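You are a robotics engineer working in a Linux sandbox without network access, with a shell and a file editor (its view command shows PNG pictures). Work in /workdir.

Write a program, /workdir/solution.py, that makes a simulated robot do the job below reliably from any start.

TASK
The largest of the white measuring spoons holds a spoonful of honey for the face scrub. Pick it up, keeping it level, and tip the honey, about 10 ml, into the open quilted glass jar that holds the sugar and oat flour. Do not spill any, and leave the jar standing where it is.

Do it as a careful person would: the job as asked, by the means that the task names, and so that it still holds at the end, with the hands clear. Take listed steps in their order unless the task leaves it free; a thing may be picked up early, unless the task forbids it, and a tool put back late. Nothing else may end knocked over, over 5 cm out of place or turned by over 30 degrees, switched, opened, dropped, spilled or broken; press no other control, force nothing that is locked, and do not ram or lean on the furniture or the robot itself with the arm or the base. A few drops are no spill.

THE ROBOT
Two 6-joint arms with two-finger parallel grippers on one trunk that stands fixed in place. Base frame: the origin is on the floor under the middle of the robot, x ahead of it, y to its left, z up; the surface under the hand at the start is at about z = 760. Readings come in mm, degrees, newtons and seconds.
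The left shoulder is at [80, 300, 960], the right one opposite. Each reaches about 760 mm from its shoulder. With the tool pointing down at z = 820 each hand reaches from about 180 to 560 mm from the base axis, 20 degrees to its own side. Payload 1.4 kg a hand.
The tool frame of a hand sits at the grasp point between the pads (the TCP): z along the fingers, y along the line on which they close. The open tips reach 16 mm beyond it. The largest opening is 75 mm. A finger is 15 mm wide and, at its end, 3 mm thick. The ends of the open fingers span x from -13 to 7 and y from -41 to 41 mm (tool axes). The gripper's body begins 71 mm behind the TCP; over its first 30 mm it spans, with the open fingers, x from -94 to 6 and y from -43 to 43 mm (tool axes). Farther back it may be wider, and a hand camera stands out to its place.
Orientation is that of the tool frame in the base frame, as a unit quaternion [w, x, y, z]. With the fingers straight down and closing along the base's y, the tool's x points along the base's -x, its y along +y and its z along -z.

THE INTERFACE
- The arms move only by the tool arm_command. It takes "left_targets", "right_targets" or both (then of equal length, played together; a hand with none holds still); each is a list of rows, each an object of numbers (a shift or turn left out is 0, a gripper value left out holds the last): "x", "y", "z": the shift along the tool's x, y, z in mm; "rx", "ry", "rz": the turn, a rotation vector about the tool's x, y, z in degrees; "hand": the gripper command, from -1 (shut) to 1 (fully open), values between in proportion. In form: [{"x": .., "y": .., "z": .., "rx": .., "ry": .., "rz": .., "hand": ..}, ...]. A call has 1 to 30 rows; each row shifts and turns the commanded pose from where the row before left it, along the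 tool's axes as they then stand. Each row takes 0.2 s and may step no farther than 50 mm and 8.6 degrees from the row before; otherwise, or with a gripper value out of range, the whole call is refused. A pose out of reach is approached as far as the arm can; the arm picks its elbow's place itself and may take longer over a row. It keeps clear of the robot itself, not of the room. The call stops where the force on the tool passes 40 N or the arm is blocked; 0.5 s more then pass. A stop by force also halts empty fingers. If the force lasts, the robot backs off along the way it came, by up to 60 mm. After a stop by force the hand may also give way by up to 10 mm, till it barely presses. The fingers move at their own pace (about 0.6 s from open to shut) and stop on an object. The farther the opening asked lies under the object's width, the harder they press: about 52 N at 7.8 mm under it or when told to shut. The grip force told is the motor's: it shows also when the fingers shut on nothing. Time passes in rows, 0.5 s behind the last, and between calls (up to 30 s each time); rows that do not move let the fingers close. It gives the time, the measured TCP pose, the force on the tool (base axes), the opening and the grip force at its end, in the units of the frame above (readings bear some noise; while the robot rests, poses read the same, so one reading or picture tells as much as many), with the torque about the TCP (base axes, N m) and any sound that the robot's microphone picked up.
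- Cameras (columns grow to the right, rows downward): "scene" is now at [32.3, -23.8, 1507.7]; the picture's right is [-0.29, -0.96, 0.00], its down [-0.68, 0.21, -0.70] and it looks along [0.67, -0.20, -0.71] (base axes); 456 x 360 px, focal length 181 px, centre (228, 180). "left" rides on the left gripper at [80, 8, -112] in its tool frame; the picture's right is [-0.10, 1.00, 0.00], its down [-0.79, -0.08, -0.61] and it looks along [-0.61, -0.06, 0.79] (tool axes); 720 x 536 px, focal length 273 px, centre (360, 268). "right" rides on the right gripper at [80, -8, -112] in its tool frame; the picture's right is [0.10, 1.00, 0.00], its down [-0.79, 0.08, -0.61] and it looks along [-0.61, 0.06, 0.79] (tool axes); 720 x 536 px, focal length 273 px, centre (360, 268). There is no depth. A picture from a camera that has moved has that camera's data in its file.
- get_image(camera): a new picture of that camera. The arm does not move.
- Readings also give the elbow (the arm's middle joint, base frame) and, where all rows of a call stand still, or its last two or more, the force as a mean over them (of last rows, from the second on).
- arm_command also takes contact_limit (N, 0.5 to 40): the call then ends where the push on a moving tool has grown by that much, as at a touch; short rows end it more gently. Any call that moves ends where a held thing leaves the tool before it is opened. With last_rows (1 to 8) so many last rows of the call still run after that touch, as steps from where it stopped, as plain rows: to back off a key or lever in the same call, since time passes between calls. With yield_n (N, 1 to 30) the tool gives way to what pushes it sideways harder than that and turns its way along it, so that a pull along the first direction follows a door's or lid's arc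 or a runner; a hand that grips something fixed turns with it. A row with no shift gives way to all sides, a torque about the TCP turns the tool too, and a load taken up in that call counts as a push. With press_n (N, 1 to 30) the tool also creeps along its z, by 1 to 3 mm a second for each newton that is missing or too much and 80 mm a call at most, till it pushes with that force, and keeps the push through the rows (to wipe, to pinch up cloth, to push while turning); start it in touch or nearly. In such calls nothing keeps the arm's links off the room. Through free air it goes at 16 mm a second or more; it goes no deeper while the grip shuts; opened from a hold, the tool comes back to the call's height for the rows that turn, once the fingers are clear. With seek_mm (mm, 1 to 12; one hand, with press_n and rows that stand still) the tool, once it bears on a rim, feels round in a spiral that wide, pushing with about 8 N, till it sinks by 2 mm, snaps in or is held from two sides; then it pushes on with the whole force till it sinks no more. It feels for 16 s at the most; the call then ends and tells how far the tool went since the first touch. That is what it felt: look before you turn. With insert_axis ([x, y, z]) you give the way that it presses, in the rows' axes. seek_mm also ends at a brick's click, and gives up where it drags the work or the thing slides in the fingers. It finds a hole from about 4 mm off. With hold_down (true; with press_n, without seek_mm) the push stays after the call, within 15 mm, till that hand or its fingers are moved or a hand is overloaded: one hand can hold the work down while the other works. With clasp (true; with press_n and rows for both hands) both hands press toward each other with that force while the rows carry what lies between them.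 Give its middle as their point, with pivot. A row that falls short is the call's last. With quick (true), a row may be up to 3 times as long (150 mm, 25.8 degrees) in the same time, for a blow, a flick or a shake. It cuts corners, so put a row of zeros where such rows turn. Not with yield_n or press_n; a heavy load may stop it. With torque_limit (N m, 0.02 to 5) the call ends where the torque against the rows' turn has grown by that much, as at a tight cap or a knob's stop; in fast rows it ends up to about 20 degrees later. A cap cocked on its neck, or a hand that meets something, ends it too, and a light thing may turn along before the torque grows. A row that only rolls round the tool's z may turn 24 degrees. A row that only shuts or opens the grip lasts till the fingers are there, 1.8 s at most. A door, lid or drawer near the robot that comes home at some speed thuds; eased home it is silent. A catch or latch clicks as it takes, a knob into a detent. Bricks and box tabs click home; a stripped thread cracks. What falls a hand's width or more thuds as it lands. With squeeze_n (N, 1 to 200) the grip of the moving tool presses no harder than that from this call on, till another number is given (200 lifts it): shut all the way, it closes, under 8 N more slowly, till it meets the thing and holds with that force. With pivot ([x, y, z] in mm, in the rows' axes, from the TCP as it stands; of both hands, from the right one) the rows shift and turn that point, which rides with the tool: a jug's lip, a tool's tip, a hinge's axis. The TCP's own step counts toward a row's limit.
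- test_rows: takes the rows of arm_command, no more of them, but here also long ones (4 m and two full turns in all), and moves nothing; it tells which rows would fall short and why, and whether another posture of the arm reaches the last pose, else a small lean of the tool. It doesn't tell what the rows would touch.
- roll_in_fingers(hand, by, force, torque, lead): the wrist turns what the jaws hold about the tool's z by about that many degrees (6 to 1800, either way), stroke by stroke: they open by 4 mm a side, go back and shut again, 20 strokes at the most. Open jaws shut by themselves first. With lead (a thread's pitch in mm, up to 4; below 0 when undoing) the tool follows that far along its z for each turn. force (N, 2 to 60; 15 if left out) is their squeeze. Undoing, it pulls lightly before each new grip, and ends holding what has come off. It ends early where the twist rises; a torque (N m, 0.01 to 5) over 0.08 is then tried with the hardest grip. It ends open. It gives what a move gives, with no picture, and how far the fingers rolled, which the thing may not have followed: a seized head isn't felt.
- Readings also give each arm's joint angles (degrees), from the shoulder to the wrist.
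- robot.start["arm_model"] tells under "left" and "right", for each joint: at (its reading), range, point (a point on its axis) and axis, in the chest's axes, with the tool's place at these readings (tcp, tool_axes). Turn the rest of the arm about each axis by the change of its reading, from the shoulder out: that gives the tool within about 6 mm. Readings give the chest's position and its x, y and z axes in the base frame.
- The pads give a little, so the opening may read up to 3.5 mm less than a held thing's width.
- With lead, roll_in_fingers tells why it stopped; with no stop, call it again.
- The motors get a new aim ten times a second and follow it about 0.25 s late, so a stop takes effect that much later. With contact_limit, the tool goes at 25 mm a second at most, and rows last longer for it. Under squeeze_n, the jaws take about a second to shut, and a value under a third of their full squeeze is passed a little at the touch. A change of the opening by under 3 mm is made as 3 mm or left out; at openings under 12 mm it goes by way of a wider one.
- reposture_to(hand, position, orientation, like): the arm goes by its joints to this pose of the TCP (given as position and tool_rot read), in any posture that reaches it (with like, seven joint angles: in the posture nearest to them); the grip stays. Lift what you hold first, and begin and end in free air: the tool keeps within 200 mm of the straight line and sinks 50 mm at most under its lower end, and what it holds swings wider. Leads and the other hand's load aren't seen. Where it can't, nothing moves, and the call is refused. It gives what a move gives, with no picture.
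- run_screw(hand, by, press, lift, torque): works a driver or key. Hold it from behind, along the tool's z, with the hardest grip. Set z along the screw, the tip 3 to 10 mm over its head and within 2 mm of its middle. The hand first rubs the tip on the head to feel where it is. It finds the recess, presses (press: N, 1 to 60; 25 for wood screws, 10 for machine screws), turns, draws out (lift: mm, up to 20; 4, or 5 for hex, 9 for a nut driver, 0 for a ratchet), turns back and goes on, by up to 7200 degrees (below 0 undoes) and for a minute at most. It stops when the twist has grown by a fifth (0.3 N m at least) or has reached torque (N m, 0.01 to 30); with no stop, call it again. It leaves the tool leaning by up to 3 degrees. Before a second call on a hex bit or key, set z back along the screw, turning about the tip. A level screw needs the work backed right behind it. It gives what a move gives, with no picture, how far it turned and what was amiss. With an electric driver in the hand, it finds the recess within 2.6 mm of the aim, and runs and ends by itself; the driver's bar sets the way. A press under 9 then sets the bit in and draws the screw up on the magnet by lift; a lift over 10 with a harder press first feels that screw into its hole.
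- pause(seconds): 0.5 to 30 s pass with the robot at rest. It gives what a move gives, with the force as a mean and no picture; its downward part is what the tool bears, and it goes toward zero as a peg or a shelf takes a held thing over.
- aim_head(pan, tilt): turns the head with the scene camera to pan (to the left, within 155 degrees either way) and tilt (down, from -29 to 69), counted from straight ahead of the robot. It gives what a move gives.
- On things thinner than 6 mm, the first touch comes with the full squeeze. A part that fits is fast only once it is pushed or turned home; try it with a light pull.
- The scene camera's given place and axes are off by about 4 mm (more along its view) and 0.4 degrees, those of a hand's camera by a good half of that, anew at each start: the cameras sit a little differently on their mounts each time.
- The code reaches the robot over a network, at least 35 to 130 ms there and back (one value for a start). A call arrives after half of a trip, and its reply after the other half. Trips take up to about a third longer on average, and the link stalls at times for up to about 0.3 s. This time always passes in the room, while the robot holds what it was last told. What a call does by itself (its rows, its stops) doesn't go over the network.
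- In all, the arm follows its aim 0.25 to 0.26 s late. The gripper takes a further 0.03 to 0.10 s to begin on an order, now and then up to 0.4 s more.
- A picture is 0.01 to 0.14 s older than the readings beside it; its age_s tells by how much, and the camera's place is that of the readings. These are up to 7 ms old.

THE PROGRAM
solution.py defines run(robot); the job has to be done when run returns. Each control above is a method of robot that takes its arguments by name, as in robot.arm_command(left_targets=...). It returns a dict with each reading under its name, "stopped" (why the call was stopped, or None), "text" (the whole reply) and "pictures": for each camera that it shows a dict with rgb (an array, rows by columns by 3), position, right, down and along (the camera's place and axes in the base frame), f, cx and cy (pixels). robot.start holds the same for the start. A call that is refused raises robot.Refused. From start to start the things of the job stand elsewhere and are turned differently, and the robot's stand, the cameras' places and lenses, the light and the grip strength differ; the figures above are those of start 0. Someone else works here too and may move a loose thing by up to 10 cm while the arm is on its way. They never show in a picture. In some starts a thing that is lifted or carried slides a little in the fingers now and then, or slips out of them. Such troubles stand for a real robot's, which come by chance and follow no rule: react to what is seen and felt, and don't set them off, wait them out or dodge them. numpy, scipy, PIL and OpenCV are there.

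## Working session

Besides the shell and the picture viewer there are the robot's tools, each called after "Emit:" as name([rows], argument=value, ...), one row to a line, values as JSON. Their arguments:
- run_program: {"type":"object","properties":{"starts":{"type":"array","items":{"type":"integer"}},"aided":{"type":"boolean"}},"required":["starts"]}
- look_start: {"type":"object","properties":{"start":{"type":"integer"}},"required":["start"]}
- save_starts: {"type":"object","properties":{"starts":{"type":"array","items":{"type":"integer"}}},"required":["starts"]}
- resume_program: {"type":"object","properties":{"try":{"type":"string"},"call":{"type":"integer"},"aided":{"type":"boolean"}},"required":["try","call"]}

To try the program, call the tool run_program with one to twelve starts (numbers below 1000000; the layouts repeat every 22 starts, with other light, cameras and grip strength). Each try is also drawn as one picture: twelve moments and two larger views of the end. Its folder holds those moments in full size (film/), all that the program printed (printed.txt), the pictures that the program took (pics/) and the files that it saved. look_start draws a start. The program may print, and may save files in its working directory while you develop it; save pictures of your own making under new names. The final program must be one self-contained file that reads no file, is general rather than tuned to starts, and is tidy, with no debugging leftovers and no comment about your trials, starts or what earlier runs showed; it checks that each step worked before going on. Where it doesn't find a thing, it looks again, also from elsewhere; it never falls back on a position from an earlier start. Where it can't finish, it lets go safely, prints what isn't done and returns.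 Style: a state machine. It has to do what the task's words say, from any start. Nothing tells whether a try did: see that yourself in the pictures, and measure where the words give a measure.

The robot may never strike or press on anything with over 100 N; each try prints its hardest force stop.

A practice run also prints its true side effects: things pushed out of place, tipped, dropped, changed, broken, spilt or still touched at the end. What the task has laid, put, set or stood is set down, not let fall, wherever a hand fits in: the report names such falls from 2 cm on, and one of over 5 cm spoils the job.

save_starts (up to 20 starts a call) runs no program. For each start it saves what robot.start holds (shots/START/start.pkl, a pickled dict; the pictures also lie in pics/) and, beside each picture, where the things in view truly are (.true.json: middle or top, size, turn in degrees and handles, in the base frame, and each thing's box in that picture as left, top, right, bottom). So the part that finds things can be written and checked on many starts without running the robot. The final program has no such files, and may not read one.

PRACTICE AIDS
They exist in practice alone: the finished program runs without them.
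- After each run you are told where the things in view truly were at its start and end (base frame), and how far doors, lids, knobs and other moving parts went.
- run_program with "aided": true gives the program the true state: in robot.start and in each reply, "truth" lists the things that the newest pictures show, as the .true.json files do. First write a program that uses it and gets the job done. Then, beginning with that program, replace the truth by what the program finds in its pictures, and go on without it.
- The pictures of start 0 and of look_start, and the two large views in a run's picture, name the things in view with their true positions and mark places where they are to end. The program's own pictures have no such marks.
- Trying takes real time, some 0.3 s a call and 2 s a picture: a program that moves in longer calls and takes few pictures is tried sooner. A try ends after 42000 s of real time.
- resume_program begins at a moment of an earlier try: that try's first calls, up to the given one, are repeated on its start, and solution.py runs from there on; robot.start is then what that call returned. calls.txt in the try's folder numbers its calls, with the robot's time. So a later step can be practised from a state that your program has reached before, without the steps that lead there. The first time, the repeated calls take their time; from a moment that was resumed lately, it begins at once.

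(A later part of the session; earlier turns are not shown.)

```bash
cd /workdir && cat build.sh && cat ed.py && wc -l src/* && cat src/a_geometry.py src/b_arm.py
```

```text
cd /workdir; cat src/[a-y]_*.py > sol.py
cat src/[a-z]_*.py > solution.py
class F:
    def __init__(s,n):
        import glob;s.p=glob.glob(f'/workdir/src/{n}_*.py')[0];s.s=open(s.p).read()
    def rep(s,a,b):
        assert s.s.count(a)==1,(s.s.count(a),a);s.s=s.s.replace(a,b);open(s.p,'w').write(s.s)
    def span(s,a,b,new):
        i=s.s.index(a);j=s.s.index(b,i+1) if b else len(s.s);s.s=s.s[:i]+new+s.s[j:];open(s.p,'w').write(s.s)
  159 src/a_geometry.py
   70 src/b_arm.py
  214 src/c_vision.py
   86 src/d_belief.py
  273 src/e_plan.py
  305 src/f_job.py
   66 src/z_dev.py
 1173 total
"""Tip the honey from the large measuring spoon into the quilted jar.

The right hand does the job and finds everything with its own camera.  Lengths
are in mm, angles in degrees, and poses are 4 x 4 matrices in the base frame.
"""
import cv2
import numpy as np
from scipy import ndimage
from scipy.spatial.transform import Rotation

# --------------------------------------------------------------------------
# Poses
# --------------------------------------------------------------------------
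X, Y, Z = np.eye(3)


def shift(vector):
    """The pose, or the stack of poses, that shifts by the given vectors."""
    vector = np.asarray(vector, float)
    pose = np.tile(np.eye(4), vector.shape[:-1] + (1, 1))
    pose[..., :3, 3] = vector
    return pose


def turn(axis, angle=1.0):
    """The pose, or the stack of poses, that turns about an axis."""
    vector = np.asarray(angle, float)[..., None] * axis
    pose = shift(np.zeros_like(vector))
    matrix = Rotation.from_rotvec(vector.reshape(-1, 3), degrees=True).as_matrix()
    pose[..., :3, :3] = matrix.reshape(vector.shape + (3,))
    return pose


def nudge(step):
    """The pose for six numbers: a shift and a rotation vector."""
    return shift(step[..., :3]) @ turn(step[..., 3:])


def step_between(start, end):
    """The six numbers that lead from one pose to another, in the first one's axes."""
    change = np.linalg.inv(start) @ end
    angles = Rotation.from_matrix(change[..., :3, :3]).as_rotvec(degrees=True)
    return np.concatenate([change[..., :3, 3], angles], -1)


def apply(pose, points):
    """Points (n x 3) of a pose's frame, in the frame that the pose is given in."""
    return points @ pose[..., :3, :3].swapaxes(-1, -2) + pose[..., None, :3, 3]


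def place(pose):
    return pose[..., :3, 3]


def length(vector):
    return np.linalg.norm(vector, axis=-1)


def bearing(vector):
    return np.degrees(np.arctan2(vector[..., 1], vector[..., 0]))


def spoke(angle):
    """Level unit vectors with the given bearings."""
    angle = np.radians(angle)
    return np.stack([np.cos(angle), np.sin(angle), np.zeros_like(angle)], -1)


def wrap(angle):
    return (angle + 180) % 360 - 180


def grid(*values):
    """All combinations of the given values, as flat arrays."""
    return [axis.ravel() for axis in np.meshgrid(*values, indexing="ij")]


# --------------------------------------------------------------------------
# The things of the job
# --------------------------------------------------------------------------
TABLE_Z = 760.0

# The spoon's frame lies in the middle of its rim, x pointing away from the handle.
BOWL_RADIUS = 23.2
BOWL_INSIDE = 21.5
BOWL_HEIGHT = 17.8

JAR_RADIUS = 33.0
JAR_HEIGHT = 101.3
JAR_NECK = 83.6         # height of the dark ring under the thread
JAR_SUGAR = 50.0        # height of the heap of brown sugar


def resting(x, y, yaw):
    """The pose of the spoon where it lies on the table."""
    spot = np.stack(np.broadcast_arrays(x, y, TABLE_Z + BOWL_HEIGHT), -1)
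    return shift(spot) @ turn(Z, yaw)


def on_handle(points):
    """Points in the plane of the rim, lowered onto the sloping handle."""
    return points + 0.166 * (points[..., :1] + 18.7) * Z


# --------------------------------------------------------------------------
# The arm's build
# --------------------------------------------------------------------------
BASE = np.array([60.0, -300.0, 960.0])
SHOULDER = 20.0
UPPER_ARM = 264.0
FOREARM = np.array([245.0, 0.0, 60.0])
WRIST = 74.0
TOOL = np.array([44.0, 0.0, 166.3])     # from the wrist to the TCP, tool axes
FULL_GAP = 75.0


def forward(joints):
    """The tool's pose for the six joint angles."""
    q = np.moveaxis(joints, -1, 0)
    return (shift(BASE) @ turn(Z, q[0]) @ shift(SHOULDER * X)
            @ turn(Y, q[1]) @ shift(UPPER_ARM * Z)
            @ turn(Y, q[2] - 90) @ shift(FOREARM)
            @ turn(Y, q[3] + 90) @ shift(WRIST * Z)
            @ turn(X, q[4] - 90) @ turn(Z, q[5]) @ shift(TOOL))


def inverse(tool):
    """The joint angles for tool poses, and the slack that is left to the arm's limits."""
    across, along = tool[..., :3, 0], tool[..., :3, 2]
    wrist = place(tool @ shift(-TOOL)) - BASE
    swing = bearing(wrist)
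    outward, sideways = spoke(swing), spoke(swing + 90)
    pitch = np.arctan2((along * outward).sum(-1), along[..., 2]) % (2 * np.pi)
    out = length(wrist[..., :2]) - SHOULDER - WRIST * np.sin(pitch)
    up = wrist[..., 2] - WRIST * np.cos(pitch)
    span, forearm = np.hypot(out, up), length(FOREARM)
    bend = np.arccos(np.clip((span ** 2 - UPPER_ARM ** 2 - forearm ** 2)
                             / (2 * UPPER_ARM * forearm), -1, 0.975))
    shoulder = np.arctan2(out, up) - np.arctan2(forearm * np.sin(bend),
                                                UPPER_ARM + forearm * np.cos(bend))
    elbow = bend + np.arctan2(FOREARM[2], FOREARM[0])
    sway = np.arccos(np.clip((along * sideways).sum(-1), -1, 1))
    unrolled = outward * np.cos(pitch)[..., None] - Z * np.sin(pitch)[..., None]
    roll = np.arctan2((across * np.cross(along, unrolled)).sum(-1), (across * unrolled).sum(-1))
    q = [swing, *np.degrees([shoulder, elbow, pitch - shoulder - elbow, sway, roll])]
    slack = np.minimum.reduce([(UPPER_ARM + forearm - span) / 2, 165 - q[2], 86 - abs(q[3]),
                               78 - abs(q[4] - 90), 116 - abs(q[5])])
    return np.stack(q, -1), slack


def slack(tool):
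    return inverse(tool)[1]


def leaning(heading, lean):
    """The fingers pointing down, then raised by `lean` toward `heading`; camera below them."""
    return turn(Z, heading) @ turn(Y, 180 - np.asarray(lean, float))


# --------------------------------------------------------------------------
# Moving the arm
# --------------------------------------------------------------------------
FRICTION = np.array([0.15, 0.5, 0.4, 0.25, 0.3, 0.2])   # how far each joint trails its aim
ROWS_PER_CALL = 30


class Blocked(Exception):
    """A move was cut short."""


def eased(count):
    """`count` shares of a way, with a soft start and a soft end."""
    return (1 - np.cos(np.linspace(0, np.pi, count + 1)[1:])) / 2


def rows_for(distance, angle, pace):
    """How many eased rows a way takes at `pace` mm a row at the most."""
    return int(np.pi / 2 * max(distance / pace, angle / min(pace / 2, 5.5))) + 2


def straight(start, end, pace):
    """Poses on the straight way from one pose to another."""
    step = step_between(start, end)
    shares = eased(rows_for(length(step[:3]), length(step[3:]), pace))
    return start @ nudge(shares[:, None] * step)


class Arm:
    """The right arm, in terms of its own readings."""

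    def __init__(self, robot):
        self.robot = robot
        self._read(robot.start)
        self.aim = self.joints

    def _read(self, reply):
        quaternion = np.roll(reply["right_tool_rot"], -1)
        attitude = turn(Rotation.from_quat(quaternion).as_rotvec(degrees=True))
        self.joints = inverse(shift(reply["right_position"]) @ attitude)[0]
        self.gap = reply["right_finger_gap"]

    def _play(self, rows, **limits):
        reply = self.robot.arm_command(right_targets=rows, **limits)
        self._read(reply)
        if reply["stopped"] or "out of reach" in reply["text"]:
            self.aim = self.joints
            raise Blocked(reply["stopped"] or "out of reach")

    def follow(self, path):
        """Take the joints through the given readings, aiming ahead by their friction."""
        for first in range(0, len(path), ROWS_PER_CALL):
            lead = np.clip(self.aim - self.joints, -3 * FRICTION, 3 * FRICTION)
            last, rows = self.joints, []
            for joints in path[first:first + ROWS_PER_CALL]:
                lead = np.clip(lead + 5 * (joints - last),
                               np.minimum(lead, -FRICTION), np.maximum(lead, FRICTION))
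                step = step_between(forward(self.aim), forward(joints + lead))
                rows.append(dict(zip(("x", "y", "z", "rx", "ry", "rz"), step.tolist())))
                last, self.aim = joints, joints + lead
            self._play(rows)

    def wait(self, seconds):
        self._play([{"x": 0.0}] * round(5 * seconds))

    def fingers(self, gap, squeeze=200):
        """Open or close the fingers to a gap."""
        self._play([{"hand": 2 * gap / FULL_GAP - 1}] * 2, squeeze_n=squeeze)
```

```bash
cd /workdir && cat src/c_vision.py src/d_belief.py
```

```text
# --------------------------------------------------------------------------
# What the things look like
# --------------------------------------------------------------------------
EDGE, ANY_EDGE, LINE = range(3)


class Outline:
    """Points on a thing, each with a tangent, where a picture shows an edge or a dark line.

    An EDGE is brighter on the right of its tangent than on the left; ANY_EDGE on either side.
    """

    def __init__(self, kind, *strokes):
        self.kind = kind
        self.points = np.vstack([(stroke[1:] + stroke[:-1]) / 2 for stroke in strokes])
        tangents = np.vstack([np.diff(stroke, axis=0) for stroke in strokes])
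        self.ahead = self.points + tangents / length(tangents)[:, None]


def circle(middle, radius, count, start=0, end=360):
    return middle + radius * spoke(np.linspace(start, end, count + 1))


def finger_outline(gap):
    """The outline of both fingertips, as the hand's camera sees them."""
    corners = np.array([[-30, 0.6, -12], [-5, 0.5, 16], [4, 0.6, 16], [4, 3, 16], [5, 8.7, -12]])
    corners = corners + gap / 2 * Y
    stroke = np.stack([np.interp([0, 0.25, 0.5, 0.75, 1, 2, 3, 3.25, 3.5, 3.75, 4],
                                 np.arange(5), column) for column in corners.T], -1)
    return Outline(EDGE, stroke[::-1], stroke * [1, -1, 1])


HONEY_EDGE = circle(0, BOWL_INSIDE, 24)
HANDLE_EDGE = on_handle(np.vstack([np.linspace([-26, -10.2, 0], [-92, -11, 0], 10),
                                   circle(-99.3 * X, 11, 5, 270, 90),
                                   np.linspace([-92, 11, 0], [-26, 10.2, 0], 10)]))
HOLE_EDGE = on_handle(circle(-101.7 * X, 2.6, 10))
HONEY = Outline(EDGE, HONEY_EDGE)
HANDLE = Outline(EDGE, HANDLE_EDGE, HOLE_EDGE)
SPOON = Outline(EDGE, HONEY_EDGE, HANDLE_EDGE, HOLE_EDGE)
HELD_SPOON = Outline(ANY_EDGE,          # what shows from behind and between the fingers
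                     on_handle(np.linspace([-22, -10.1, 0], [-98.2, -11.25, 0], 16)),
                     on_handle(np.linspace([-22, 10.1, 0], [-98.2, 11.25, 0], 20)),
                     on_handle(circle(-98.2 * X, 11.25, 14, 270, 90)),
                     on_handle(circle(-98.2 * X, 11.25, 14, 260, 100)) - 2.3 * Z,
                     circle(0, BOWL_INSIDE, 7, 158, 202),
                     circle(-0.2 * Z, BOWL_RADIUS, 5, -15, 28))
JAR = Outline(LINE, circle(JAR_HEIGHT * Z, 31.7, 36), circle(JAR_NECK * Z, JAR_RADIUS, 36))

FINGER_HULL = np.array([[4, 0, 16], [-5, 0, 16], [4, 3, 16], [-70, 0, -62], [7, 0, -72],
                        [7, 24, -58], [7, 24, -72]])
PALM_HULL = np.array([[x, y, z] for x, y, z in zip(*grid([-95, 8], [-44, 44], [-62, -95]))])


class Picture:
    """A picture from the hand's camera, with the joint readings that belong to it."""

    def __init__(self, shot, joints, gap):
        self.joints, self.gap = joints, gap
        self.focal, self.centre = shot["f"], np.array([shot["cx"], shot["cy"]]) - 0.5
        rgb = shot["rgb"].astype(np.float32)
        table = np.median(rgb[:len(rgb) // 3].reshape(-1, 3), axis=0)
        red, green, blue = cv2.split(cv2.GaussianBlur(rgb / table, (0, 0), 1.0))
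        yellow = np.minimum(red, green)
        self.amber = (yellow - blue) / (yellow + blue + 0.1)
        self.grey = (red + green + blue) / 3
        down, right = np.gradient(self.grey - cv2.GaussianBlur(self.grey, (0, 0), 3.0))
        self.slopes = np.dstack([right, down])
        self.bends = np.dstack([np.gradient(right, axis=1), *np.gradient(down)[::-1]])
        plain = np.dstack(np.gradient(self.grey)[::-1])
        self.crests = np.dstack([plain, ndimage.maximum_filter(length(plain), 5)])
        self.open = np.ones_like(self.grey)

    def pixels(self, points):
        """Where points, given in the camera's frame, show."""
        return points[..., :2] / np.maximum(points[..., 2:], 1.0) * self.focal + self.centre

    def cover(self, points):
        """The part of the picture that the hull of these points covers, and a little more."""
        hull = cv2.convexHull(self.pixels(points).round().astype(np.int32))
        mask = cv2.fillConvexPoly(np.zeros(self.grey.shape, np.uint8), hull, 1)
        return cv2.polylines(mask, [hull], True, 1, 15) > 0

    def things(self):
        """The part of the picture that shows something other than bare table."""
        busy = (length(self.slopes) > 0.013) | (self.grey < 0.45) | (abs(self.amber) > 0.06)
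        disc = cv2.getStructuringElement(cv2.MORPH_ELLIPSE, (19, 19))
        return cv2.morphologyEx(busy.astype(np.uint8), cv2.MORPH_CLOSE, disc) > 0

    def honey_share(self, spoon):
        """The share of the middle of the spoon's mouth that looks amber."""
        pixels = self.pixels(apply(spoon, place(shifts(9, 3))))
        return (self.sample(self.amber, pixels) > 0.07).mean()

    @staticmethod
    def sample(layer, pixels):
        """A layer's values at any number of pixels; zero outside the picture."""
        flat = pixels.reshape(-1, 2).astype(np.float32)
        sheet = np.resize(flat, (len(flat) // 1024 + 1, 1024, 2))
        values = cv2.remap(layer, sheet, None, cv2.INTER_LINEAR).reshape(-1, *layer.shape[2:])
        return values[:len(flat)].reshape(pixels.shape[:-1] + layer.shape[2:])

    def trace(self, outline, poses):
        """The pixels of an outline at poses in the camera's frame, and its normals there."""
        pixels = self.pixels(apply(poses, outline.points))
        tangents = self.pixels(apply(poses, outline.ahead)) - pixels
        return pixels, tangents[..., ::-1] * [-1, 1] / (length(tangents)[..., None] + 1e-9)

    def contrast(self, kind, pixels, normals):
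        """How strong an edge or line is across the normals, and how clean (-1 to 1)."""
        if kind == EDGE:
            slopes = self.sample(self.slopes, pixels)
            strength, whole = (slopes * normals).sum(-1), length(slopes)
        elif kind == ANY_EDGE:
            crests = self.sample(self.crests, pixels)
            strength, whole = abs((crests[..., :2] * normals).sum(-1)), crests[..., 2]
        else:
            bends = self.sample(self.bends, pixels) * [1, 2, 1]
            strength = (bends * normals[..., [0, 0, 1]] * normals[..., [0, 1, 1]]).sum(-1)
            whole = length(bends * [1, 0.5 ** 0.5, 1])
        return strength, (strength / np.hypot(whole, 0.005)) ** 3

    def best(self, outline, camera, poses, handicaps=0):
        """Of many poses, the one where the outline fits best, and how well (0 to 1)."""
        poses = poses.reshape(-1, 4, 4)
        pixels, normals = self.trace(outline, np.linalg.inv(camera) @ poses)
        shown = self.sample(self.open, pixels) if outline.kind != ANY_EDGE else np.ones(len(outline.points))
        fits = (np.maximum(self.contrast(outline.kind, pixels, normals)[1], -0.2) * shown).sum(-1)
        scores = fits / np.maximum(shown.sum(-1), 0.8 * len(outline.points)) - handicaps
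        return poses[scores.argmax()], scores.max()

    def measure(self, outline, pose, reach, masked=True):
        """Where the outline truly runs, within `reach` pixels of where the pose puts it."""
        pixels, normals = self.trace(outline, pose)
        offsets = np.arange(-reach, reach + 0.1, 0.25)
        probes = pixels + offsets[:, None, None] * normals
        strength, clean = self.contrast(outline.kind, probes, normals)
        strength = ndimage.gaussian_filter1d(strength, 2, axis=0, mode="nearest")
        peak = strength.argmax(0), np.arange(len(pixels))
        found = (clean[peak] > 0.5) & (abs(offsets[peak[0]]) < reach)
        if masked:
            found &= self.sample(self.open, probes[peak]) > 0.99
        return probes[peak], normals * found[:, None]


def shifts(reach, step):
    """Level shifts on a square grid."""
    x, y = grid(*[np.arange(-reach, reach + step / 2, step)] * 2)
    return shift(np.stack([x, y, 0 * x], -1))


def along_sight(camera, pose, shares):
    """The pose moved along the line of sight by shares of its distance."""
    return shift(np.outer(shares, place(pose) - place(camera))) @ pose


def amber_spots(picture, camera, height):
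    """The places at a height over the table that show a round amber patch, best first."""
    x, y = np.meshgrid(np.arange(150, 1000, 3.0), np.arange(-650, 450, 3.0))
    points = np.dstack([x, y, np.full_like(x, TABLE_Z + height)])
    pixels = picture.pixels(apply(np.linalg.inv(camera), points))
    amber = picture.sample(np.clip(picture.amber, 0, 0.15) * picture.open, pixels)
    patch = cv2.GaussianBlur(amber, (0, 0), 3) - cv2.GaussianBlur(amber, (0, 0), 7)
    sight = place(camera) - points
    near = length(sight) < np.minimum(650, 3 * sight[..., 2])
    peaks = (patch == ndimage.maximum_filter(patch, 11)) & (patch > 0.01) & near
    return points[peaks][np.argsort(-patch[peaks])[:10]]


def find_spoon(picture, camera):
    """The spoon with the honey where it lies on the table: its pose and a score."""
    finds = [(None, 0.0)]
    for x, y, _ in amber_spots(picture, camera, BOWL_HEIGHT):
        pose, score = picture.best(HONEY, camera, shifts(9, 1.5) @ resting(x, y, 0))
        if score < 0.4:
            continue
        turned = resting(*place(pose)[:2], np.arange(0, 360, 1.5))
        pose, score = picture.best(SPOON, camera, shifts(1, 1)[:, None] @ turned)
        for span in (1.0, 0.3):
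            nearer = along_sight(camera, pose, np.linspace(-0.08, 0.08, 13) * span)
            poses = nearer[:, None] @ turn(Z, np.linspace(-2, 2, 7) * span)
            pose, score = picture.best(SPOON, camera, shifts(span, span)[:, None, None] @ poses)
        if picture.honey_share(np.linalg.inv(camera) @ pose) > 0.5:
            finds.append((pose, min(picture.best(part, camera, pose)[1]
                                    for part in (HONEY, HANDLE))))
    return max(finds, key=lambda find: find[1])


def find_grip(picture, lens, grip):
    """The tool's pose in the frame of the held spoon, which may have slid, and a score."""
    pads = shift(place(grip) - 4 * Z)
    spoon, fine = np.linalg.inv(grip), np.linspace(-0.4, 0.4, 5)
    sideways = 0, fine, 0, 0, 0, np.arange(-2.5, 2.6, 0.2)
    sliding = np.arange(-7, 7.1), 0, np.arange(-6, 6.1, 0.5), 0, np.arange(-10, 10.1, 1 / 3), 0
    for ranges in (sideways, sliding, sideways, (2 * fine, 0, fine, 0, fine, fine)):
        steps = np.transpose(grid(*ranges))
        poses = spoon @ pads @ nudge(steps) @ np.linalg.inv(pads)
        spoon, score = picture.best(HELD_SPOON, lens, poses, 0.012 * length(steps))
    return np.linalg.inv(spoon), score


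def find_jar(picture, camera):
    """The open jar with the heap of sugar in it: the pose of its foot and a score."""
    finds = [(None, 0.0)]
    for spot in amber_spots(picture, camera, JAR_SUGAR):
        mouth = shift(spot + (JAR_HEIGHT - JAR_SUGAR) * Z)
        for reach, step, span in ((18, 2, 0.04), (3, 0.75, 0.04), (1, 0.5, 0.015)):
            nearer = along_sight(camera, mouth, [-span, 0, span]) @ shift(-JAR_HEIGHT * Z)
            pose, score = picture.best(JAR, camera, shifts(reach, step)[:, None] @ nearer)
            mouth = pose @ shift(JAR_HEIGHT * Z)
        finds.append((pose, score))
    return max(finds, key=lambda find: find[1])


# --------------------------------------------------------------------------
# What the robot believes: its own errors and the places of the things
# --------------------------------------------------------------------------
OFFSETS, MOUNT, WOBBLE = slice(0, 6), slice(6, 12), slice(12, 18)
SPOON_SPOT, JAR_SPOT = slice(18, 21), slice(21, 23)
DOUBT = np.array([0.5, 0.4, 0.7, 1.8, 1.8, 1.8,     # each joint's true angle less its reading
                  2.0, 2.0, 3.0, 0.3, 0.3, 0.3,     # the camera on its mount
                  0.3, 0.3, 0.6, 0.1, 0.1, 0.1,     # what differs from picture to picture
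                  100, 100, 45,                     # the spoon's x, y and yaw
                  100, 100])                        # the jar's x and y


class Belief:
    """A Kalman filter that is fed with the outlines seen in the pictures."""

    def __init__(self, mount):
        self.mount = mount
        self.state = np.zeros(len(DOUBT))
        self.spread = np.diag(DOUBT ** 2)

    def forget(self, part, value=0):
        self.state[part] = value
        self.spread[part] = self.spread[:, part] = 0
        self.spread[part, part] = np.diag(DOUBT[part] ** 2)

    def lens(self, state):
        """The camera's pose in the tool's frame."""
        return self.mount @ nudge(state[..., MOUNT] + state[..., WOBBLE])

    def camera(self, picture, state):
        return forward(picture.joints + state[..., OFFSETS]) @ self.lens(state)

    @staticmethod
    def spoon(state):
        return resting(*np.moveaxis(state[..., SPOON_SPOT], -1, 0))

    @staticmethod
    def jar(state):
        return shift(np.insert(state[..., JAR_SPOT], 2, TABLE_Z, -1))

    def fit(self, picture, outline, seen_pose, guess, reaches, masked=True):
        """The state that also explains this outline, its spread, and how surprising it is."""
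        self.forget(WOBBLE)
        state, prior = self.state.copy(), np.linalg.inv(self.spread)
        probes = 1e-3 * np.eye(len(state) + 1, len(state), -1)
        for reach in reaches:
            pixels, normals = picture.measure(outline, guess, reach, masked)
            for tolerance in (100, 100, 2, 1, 0.7):
                expected = picture.pixels(apply(seen_pose(state + probes), outline.points))
                misses = ((expected - pixels) * normals).sum(-1)
                slopes = (misses[1:] - misses[0]) / 1e-3
                weighted = slopes / (1 + (misses[0] / tolerance) ** 2)
                information = prior + weighted @ slopes.T
                pull = weighted @ misses[0] + prior @ (state - self.state)
                state = state - np.linalg.solve(information, pull)
            guess = seen_pose(state)
        change = state - self.state
        return state, np.linalg.inv(information), np.sqrt(change @ prior @ change)

    def see_fingers(self, picture):
        """Learn from the fingertips how the camera sits on its mount."""
        def seen_pose(state):
            return np.linalg.inv(self.lens(state))

        self.state, self.spread, _ = self.fit(picture, finger_outline(picture.gap), seen_pose,
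                                              seen_pose(self.state), (10, 5, 2.5), masked=False)

    def see(self, picture, outline, pose_of, part, found):
        """Take in a thing found at a pose. Tell whether it is where it was believed to be."""
        def seen_pose(state):
            return np.linalg.inv(self.camera(picture, state)) @ pose_of(state)

        guess = np.linalg.inv(self.camera(picture, self.state)) @ found
        step = step_between(pose_of(self.state), found)
        stayed = length(step[:3]) < 50 and length(step[3:]) < 15
        if stayed:
            state, spread, surprise = self.fit(picture, outline, seen_pose, guess, (2.5, 2))
            stayed = surprise < 8
        if not stayed:
            spot = [*place(found)[:2], bearing(found[:3, 0])]
            self.forget(part, spot[:part.stop - part.start])
            state, spread, _ = self.fit(picture, outline, seen_pose, guess, (2.5, 2))
        self.state, self.spread = state, spread
        return stayed
```

```bash
cd /workdir && cat src/e_plan.py
```

```text
# --------------------------------------------------------------------------
# Free room
# --------------------------------------------------------------------------
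SAFE_Z = TABLE_Z + JAR_HEIGHT + 30      # the hand travels above this
HOVER = 130.0                           # and comes down to the table from this height
LEFT_HAND_Y = 215.0                     # it stays to the right of the resting left hand
CAMERA = np.array([80.0, -8.0, -112.0])
SPOON_BODY = np.vstack([circle(0, BOWL_RADIUS, 12), circle(-BOWL_HEIGHT * Z, 12, 4),
                        HANDLE_EDGE[::2]])
JAR_BODY = np.vstack([circle(height * Z, JAR_RADIUS + 2, 16) for height in (0, JAR_HEIGHT)])


def hand_body(gap):
    """Points all over the hand and its camera, in the tool's frame."""
    finger = np.array([[0, 2, 16], [6, 9, -12], [-30, 2, -12], [6, 17, -37], [-50, 2, -37],
                       [7, 27, -62], [-30, 27, -62]]) + gap / 2 * Y
    return np.vstack([finger, finger * [1, -1, 1],
                      np.transpose(grid([-98, -44, 8], [-44, 0, 44], [-62, -95])),
                      np.transpose(grid([-80, -10], [-30, 30], [-140, -195])),
                      np.transpose(grid([30, 55], [-8], [-122])),
                      np.transpose(grid([76, 100], [-26, 10], [-105, -130]))])


def lowest(tools):
    return apply(tools, hand_body(FULL_GAP))[..., 2].min(-1)


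def raised(tools, height):
    """Poses on the way up from the table, which slants inward where the reach demands it."""
    joints, spare = inverse(shift(HOVER * Z) @ tools)
    inward = -spoke(joints[..., 0]) * np.clip(2.3 * (5 - spare), 0, 40)[..., None]
    return shift(height * (Z + inward / HOVER)) @ tools


class Room:
    """Where other things may stand: what no picture has shown to be free."""

    CELL = 6.0
    CORNER = np.array([130.0, -650.0, TABLE_Z + 3])
    SHAPE = (140, 170, 30)

    def __init__(self, views, belief):
        cells = self.CORNER + self.CELL * np.moveaxis(np.indices(self.SHAPE), 0, -1)
        free, votes = np.zeros(self.SHAPE, bool), np.zeros(self.SHAPE, int)
        for picture, verdict in views:
            camera = belief.camera(picture, belief.state)
            seen = picture.sample(verdict, picture.pixels(apply(np.linalg.inv(camera), cells)))
            free |= seen < -0.5
            votes += seen > 0.5
        votes[..., 0] = 2
        taken = np.logical_and.accumulate(~free & (votes >= 2), axis=-1)
        bulky = ndimage.binary_opening(taken[..., 0], np.ones((6, 6)))
        bulky = ndimage.binary_dilation(bulky, iterations=2)      # narrow things lie flat
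        taken &= cells[..., 2] < TABLE_Z + np.where(bulky, JAR_HEIGHT, 12)[..., None]
        self.distance = ndimage.distance_transform_edt(~taken) * self.CELL
        self.belief = belief

    def clearance(self, points):
        """The least distance from sets of points to the jar or any other thing."""
        offset = points - place(self.belief.jar(self.belief.state))
        from_jar = np.maximum(length(offset[..., :2]) - JAR_RADIUS, offset[..., 2] - JAR_HEIGHT)
        cells = np.moveaxis((points - self.CORNER) / self.CELL, -1, 0)
        from_others = ndimage.map_coordinates(self.distance, cells, order=1, mode="nearest")
        return np.minimum(from_jar, from_others + 8).min(-1)    # the cells overstate things

    def margin(self, tools, gap):
        """Above zero where the hand can take these poses and stays clear of everything."""
        body = hand_body(gap)
        points = apply(tools, body)
        over_table = points[..., body[:, 2] < -30, 2].min(-1) - TABLE_Z
        return np.minimum.reduce([slack(tools) - 2, self.clearance(points) - 11, over_table - 11,
                                  LEFT_HAND_Y - points[..., 1].max(-1)])

    def landing_margin(self, tools, gap):
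        """The same, for the whole way down to these poses."""
        return np.min([self.margin(raised(tools, height), gap)
                       for height in (0, 35, 70, HOVER)], axis=0)


# --------------------------------------------------------------------------
# Plans
# --------------------------------------------------------------------------
GAZE = np.array([-0.21, 0.0, 0.98])     # the middle of the view past the fingers, tool axes
TIP_CORNERS = np.transpose(grid([-5, 5], [-3, 3], [16]))
FINGER_FLANKS = np.array([[0, 0.2, -1], [0, -0.2, -1], [-0.9, 0, -1]])  # up from the shut tips
HANDLE_GAP = 46.0                       # the opening round the handle
BOWL_GAP = 66.0                         # and round the bowl
PIVOT = 30 * X                          # the spoon turns about this when its handle is pushed


def touching(attitude, height):
    """A tool pose with the fingertips' middle over the origin and their end at a height.

    The height counts from the table; the pose is in the frame of a resting spoon.
    """
    middle = apply(attitude, np.array([[-2.0, 0, 8]]))[..., 0, :]
    depth = apply(attitude, TIP_CORNERS)[..., 2].min(-1)
    return shift(-middle * [1, 1, 0] + (height - BOWL_HEIGHT - depth)[..., None] * Z) @ attitude


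# The wrist can tip the spoon right over only if the fingers lean toward the bowl.
HANDLE_GRIPS = shift(np.outer([-42, -42, -54], X)) @ touching(leaning(0, [42, 35, 45]), 3)
BOWL_GRIPS = touching(leaning(*grid(np.add.outer([0, 15, -15, 30, -30], [0, 180]).ravel(),
                                    [20, 35, 42, 47])), 4)


def viewpoint(points, heading, distance):
    """A tool pose from which the camera looks steeply down on the points, toward a heading."""
    swings, leans, sways, scales = grid(np.arange(-90, 91, 15), np.arange(-10, 56, 5),
                                        np.arange(-45, 46, 7.5), [0.85, 1, 1.2])
    attitudes = leaning(heading + swings, leans) @ turn(X, sways)
    tools = (shift(points.mean(0)) @ attitudes
             @ shift(-CAMERA - np.outer(distance * scales, GAZE)))
    sights = apply(np.linalg.inv(tools), points) - CAMERA
    off_middle = abs(np.degrees(np.arctan2(-sights[..., 0], sights[..., 2])) - 12).max(-1)
    miss = np.degrees(length(attitudes[:, :3, :3] @ GAZE - (0.42 * spoke(heading) - 0.91 * Z)))
    cost = miss + abs(swings) / 6 + 40 * abs(scales - 1) + 3 * np.maximum(off_middle - 13, 0)
    leftmost = apply(tools, hand_body(FULL_GAP))[..., 1].max(-1)
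    for excess in (5 - slack(tools), SAFE_Z - lowest(tools), leftmost - LEFT_HAND_Y):
        cost += 100 * np.maximum(excess, 0)
    return tools[cost.argmin()]


def pick_margins(room, spoons):
    """For each handle grip: above zero where a spoon that lies so can be taken with it."""
    return room.landing_margin(spoons[..., None, :, :] @ HANDLE_GRIPS, HANDLE_GAP)


def pinch_margins(room, spoons):
    """The same for each grip on the bowl."""
    return room.landing_margin(spoons[..., None, :, :] @ BOWL_GRIPS, BOWL_GAP)


def plan_pick(room, spoon):
    """The tool's pose in the spoon's frame for taking the handle."""
    margins = pick_margins(room, spoon)
    return HANDLE_GRIPS[np.minimum(margins, 5).argmax()] if margins.max() > 0 else None


def plan_fetch(room, spoon):
    """How to pinch the bowl and set the spoon down where its handle is easy to take.

    Gives the tool's pose in the spoon's frame, the spoon's new pose, and the height of the way.
    """
    x, y, angles = grid(np.arange(280, 701, 25), np.arange(-480, 121, 25), np.arange(-135, 136, 15))
    goals = resting(x, y, angles + bearing(spoon[:3, 0]))
    goals = goals[room.clearance(apply(goals, SPOON_BODY)) > 25]
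    steps, outward = step_between(spoon, goals), (place(goals) - BASE)[:, :2]
    picks = room.landing_margin(goals @ HANDLE_GRIPS[0], HANDLE_GAP)
    merit = (25 * np.clip(picks - 2, 0, 8) + np.minimum(room.clearance(place(goals)[:, None]), 120)
             - np.maximum(length(outward) - 480, 0) - 0.1 * length(steps[:, :3])
             - 0.3 * abs(wrap(bearing(goals[:, :3, 0]) - bearing(outward))))
    best, plan = -np.inf, None
    for index in np.flatnonzero(pinch_margins(room, spoon) > 0):
        grip = BOWL_GRIPS[index]
        chosen = np.argsort(-np.where(slack(goals @ grip) > 5, merit, -np.inf))[:200]
        ways = spoon @ nudge(np.linspace(0, 1, 17)[:, None, None] * steps[chosen]) @ grip
        ends = room.landing_margin(ways[[0, -1]], BOWL_GAP).min(0)
        for height in (10, 25, HOVER):
            tools = raised(ways, height)
            spoons = apply(tools[2:] @ np.linalg.inv(grip), SPOON_BODY)
            margins = np.minimum.reduce([ends, room.margin(tools, 2 * BOWL_RADIUS).min(0),
                                         room.clearance(spoons).min(0) - 15])
            total = merit[chosen] + 4 * np.minimum(margins, 8) - height / 2 - index
            total[margins < 0] = -np.inf
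            if total.max() > best:
                best, plan = total.max(), (grip, goals[chosen[total.argmax()]], height)
    return plan


def swung(spoon, angle):
    """Where the spoon lies once its handle has been pushed round by an angle."""
    return spoon @ shift(PIVOT) @ turn(Z, angle) @ shift(-PIVOT)


def pushing(spoon, stroke, share):
    """Tool poses at shares of a stroke that pushes the handle round with the fingertips.

    A stroke holds the fingers' pose, how far from the bowl they push, and the angle.
    """
    fingers, lever, angle = stroke
    beside = shift(-np.multiply.outer(lever, X) + np.copysign(14, angle) * Y)
    begin = -np.copysign(7, angle)
    return shift(place(swung(spoon, begin + share * (angle - begin)) @ beside)) @ fingers


def useful_turns(room, spoon):
    """Angles that swing the spoon toward where the hand can grip it, each with its worth."""
    for angles in np.outer([1, -1], np.arange(10, 181, 5)):
        spoons = swung(spoon, angles)
        free = np.logical_and.accumulate(room.clearance(apply(spoons, SPOON_BODY)) > 14)
        gains = (8 * np.clip(pick_margins(room, spoons).max(-1), 0, 12)
                 + 5 * np.clip(pinch_margins(room, spoons).max(-1), 0, 12)) * free
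        worth = np.where(gains > 5, gains - abs(angles), -np.inf)
        for limit in (60, 45, 30) if gains.max() > 5 else ():
            yield np.clip(angles[worth.argmax()], -limit, limit), worth.max() + limit / 2


def plan_turn(room, spoon):
    """The best stroke. Fingers that overhang the handle would press on it and drag it."""
    swings, leans, rolls, levers = grid(np.arange(-60, 61, 10), [0, 15, 25, 32, 38, 43, 48],
                                        np.arange(-100, 101, 20), [60, 72, 85])
    attitudes = leaning(bearing(place(spoon) - BASE) + swings, leans) @ turn(Z, rolls)
    fingers, flanks = touching(attitudes, 1.5), apply(attitudes, FINGER_FLANKS)
    best, plan = -np.inf, None
    for angle, worth in useful_turns(room, spoon):
        tools = pushing(spoon, (fingers, levers, angle), np.linspace(0, 1, 7)[:, None])
        margins = np.minimum(room.margin(tools, 0).min(0),
                             room.landing_margin(tools[[0, -1]], 0).min(0))
        ahead = spoke(bearing(-spoon[:3, 0]) + np.copysign(90, angle) + np.linspace(0, angle, 4))
        overhang = np.degrees(np.arctan2(flanks @ ahead.T, flanks[..., 2:])).max((1, 2))
        merit = (worth + 2 * np.minimum(margins, 5) - np.maximum(overhang, 15)
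                 + levers / 3 - abs(rolls) / 20 - abs(swings) / 20)
        merit[margins < 0] = -np.inf
        if merit.max() > best:
            best, plan = merit.max(), (fingers[merit.argmax()], levers[merit.argmax()], angle)
    return plan


def pouring(jar, style, tilt):
    """The spoon's pose over the jar at a tilt.

    A style holds the bearing of the pouring lip on the bowl, the spoon's yaw while it is
    level, and how far it yaws for each degree of tilt.
    """
    lip, yaw, drift, tilt = np.broadcast_arrays(*style, tilt)
    ahead = np.interp(tilt, [0, 90], [8, 0])[..., None]
    above = np.interp(tilt, [0, 60], [40, 20])[..., None]
    return (shift(place(jar) + JAR_HEIGHT * Z) @ turn(Z, yaw + drift * tilt + lip)
            @ shift(ahead * X + above * Z) @ turn(Y, tilt)
            @ shift(-BOWL_RADIUS * X) @ turn(Z, -lip))


def plan_pour(room, jar, grip):
    """The style of pouring, and its last tilt, that suit the arm best with this grip."""
    outward = bearing(place(jar) - BASE)
    styles = np.array(grid(np.arange(-90, 91, 10), outward + np.arange(-90, 91, 5),
                           np.linspace(-0.6, 0.6, 7)))
    for last_tilt in (120, 112, 105, 98, 90):
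        tilts = np.linspace(0, last_tilt, 10)[:, None]
        reached = styles[:, slack(pouring(jar, styles, tilts) @ grip).min(0) > 3]
        if reached.size:
            tools = pouring(jar, reached, tilts) @ grip
            clearance = room.clearance(apply(tools, hand_body(20))).min(0)
            margins = np.minimum(slack(tools).min(0) - 3, clearance - 12)
            if margins.max() > 0:
                merit = (np.minimum(margins, 8) - 3 * abs(reached[2])
                         - abs(reached[0]) / 60 - abs(reached[1] - outward) / 60)
                return reached[:, np.where(margins > 0, merit, -np.inf).argmax()], last_tilt
    return None


def plan_jar_look(spoon, grip, jar, turn_number):
    """Where to hold the level spoon so that the camera sees the jar past the handle."""
    swings, backs, sides, heights = grid(np.arange(-75, 76, 15), [-10, 25, 60], [-90, 90], [70, 100])
    yaws = bearing(place(jar) - BASE) + swings
    poses = jar @ turn(Z, yaws) @ shift(np.stack([-backs, sides, JAR_HEIGHT + heights], -1))
    steps = step_between(spoon, poses)
    cost = length(steps[:, :3]) / 4 + length(steps[:, 3:]) / 2 + abs(swings) / 3 + backs - heights
    cost += 100 * np.maximum(0, 5 - slack(poses @ grip))
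    cost += 200 * (turn_number > 0) * (length(steps[:, 3:]) < 25)
    return poses[cost.argmin()]


def plan_put_down(room, near, grip):
    """The free place on the table for the spoon that is nearest to a given one."""
    x, y, angles = grid(*[np.arange(-180, 181, 20)] * 2, np.arange(-60, 61, 15))
    goals = resting(x + near[0, 3], y + near[1, 3], angles + bearing(near[:3, 0]))
    margins = np.minimum(room.landing_margin(goals @ grip, HANDLE_GAP),
                         room.clearance(apply(goals, SPOON_BODY)) - 15)
    return goals[(np.hypot(x, y) + abs(angles) - 30 * np.minimum(margins, 1)).argmin()]
```

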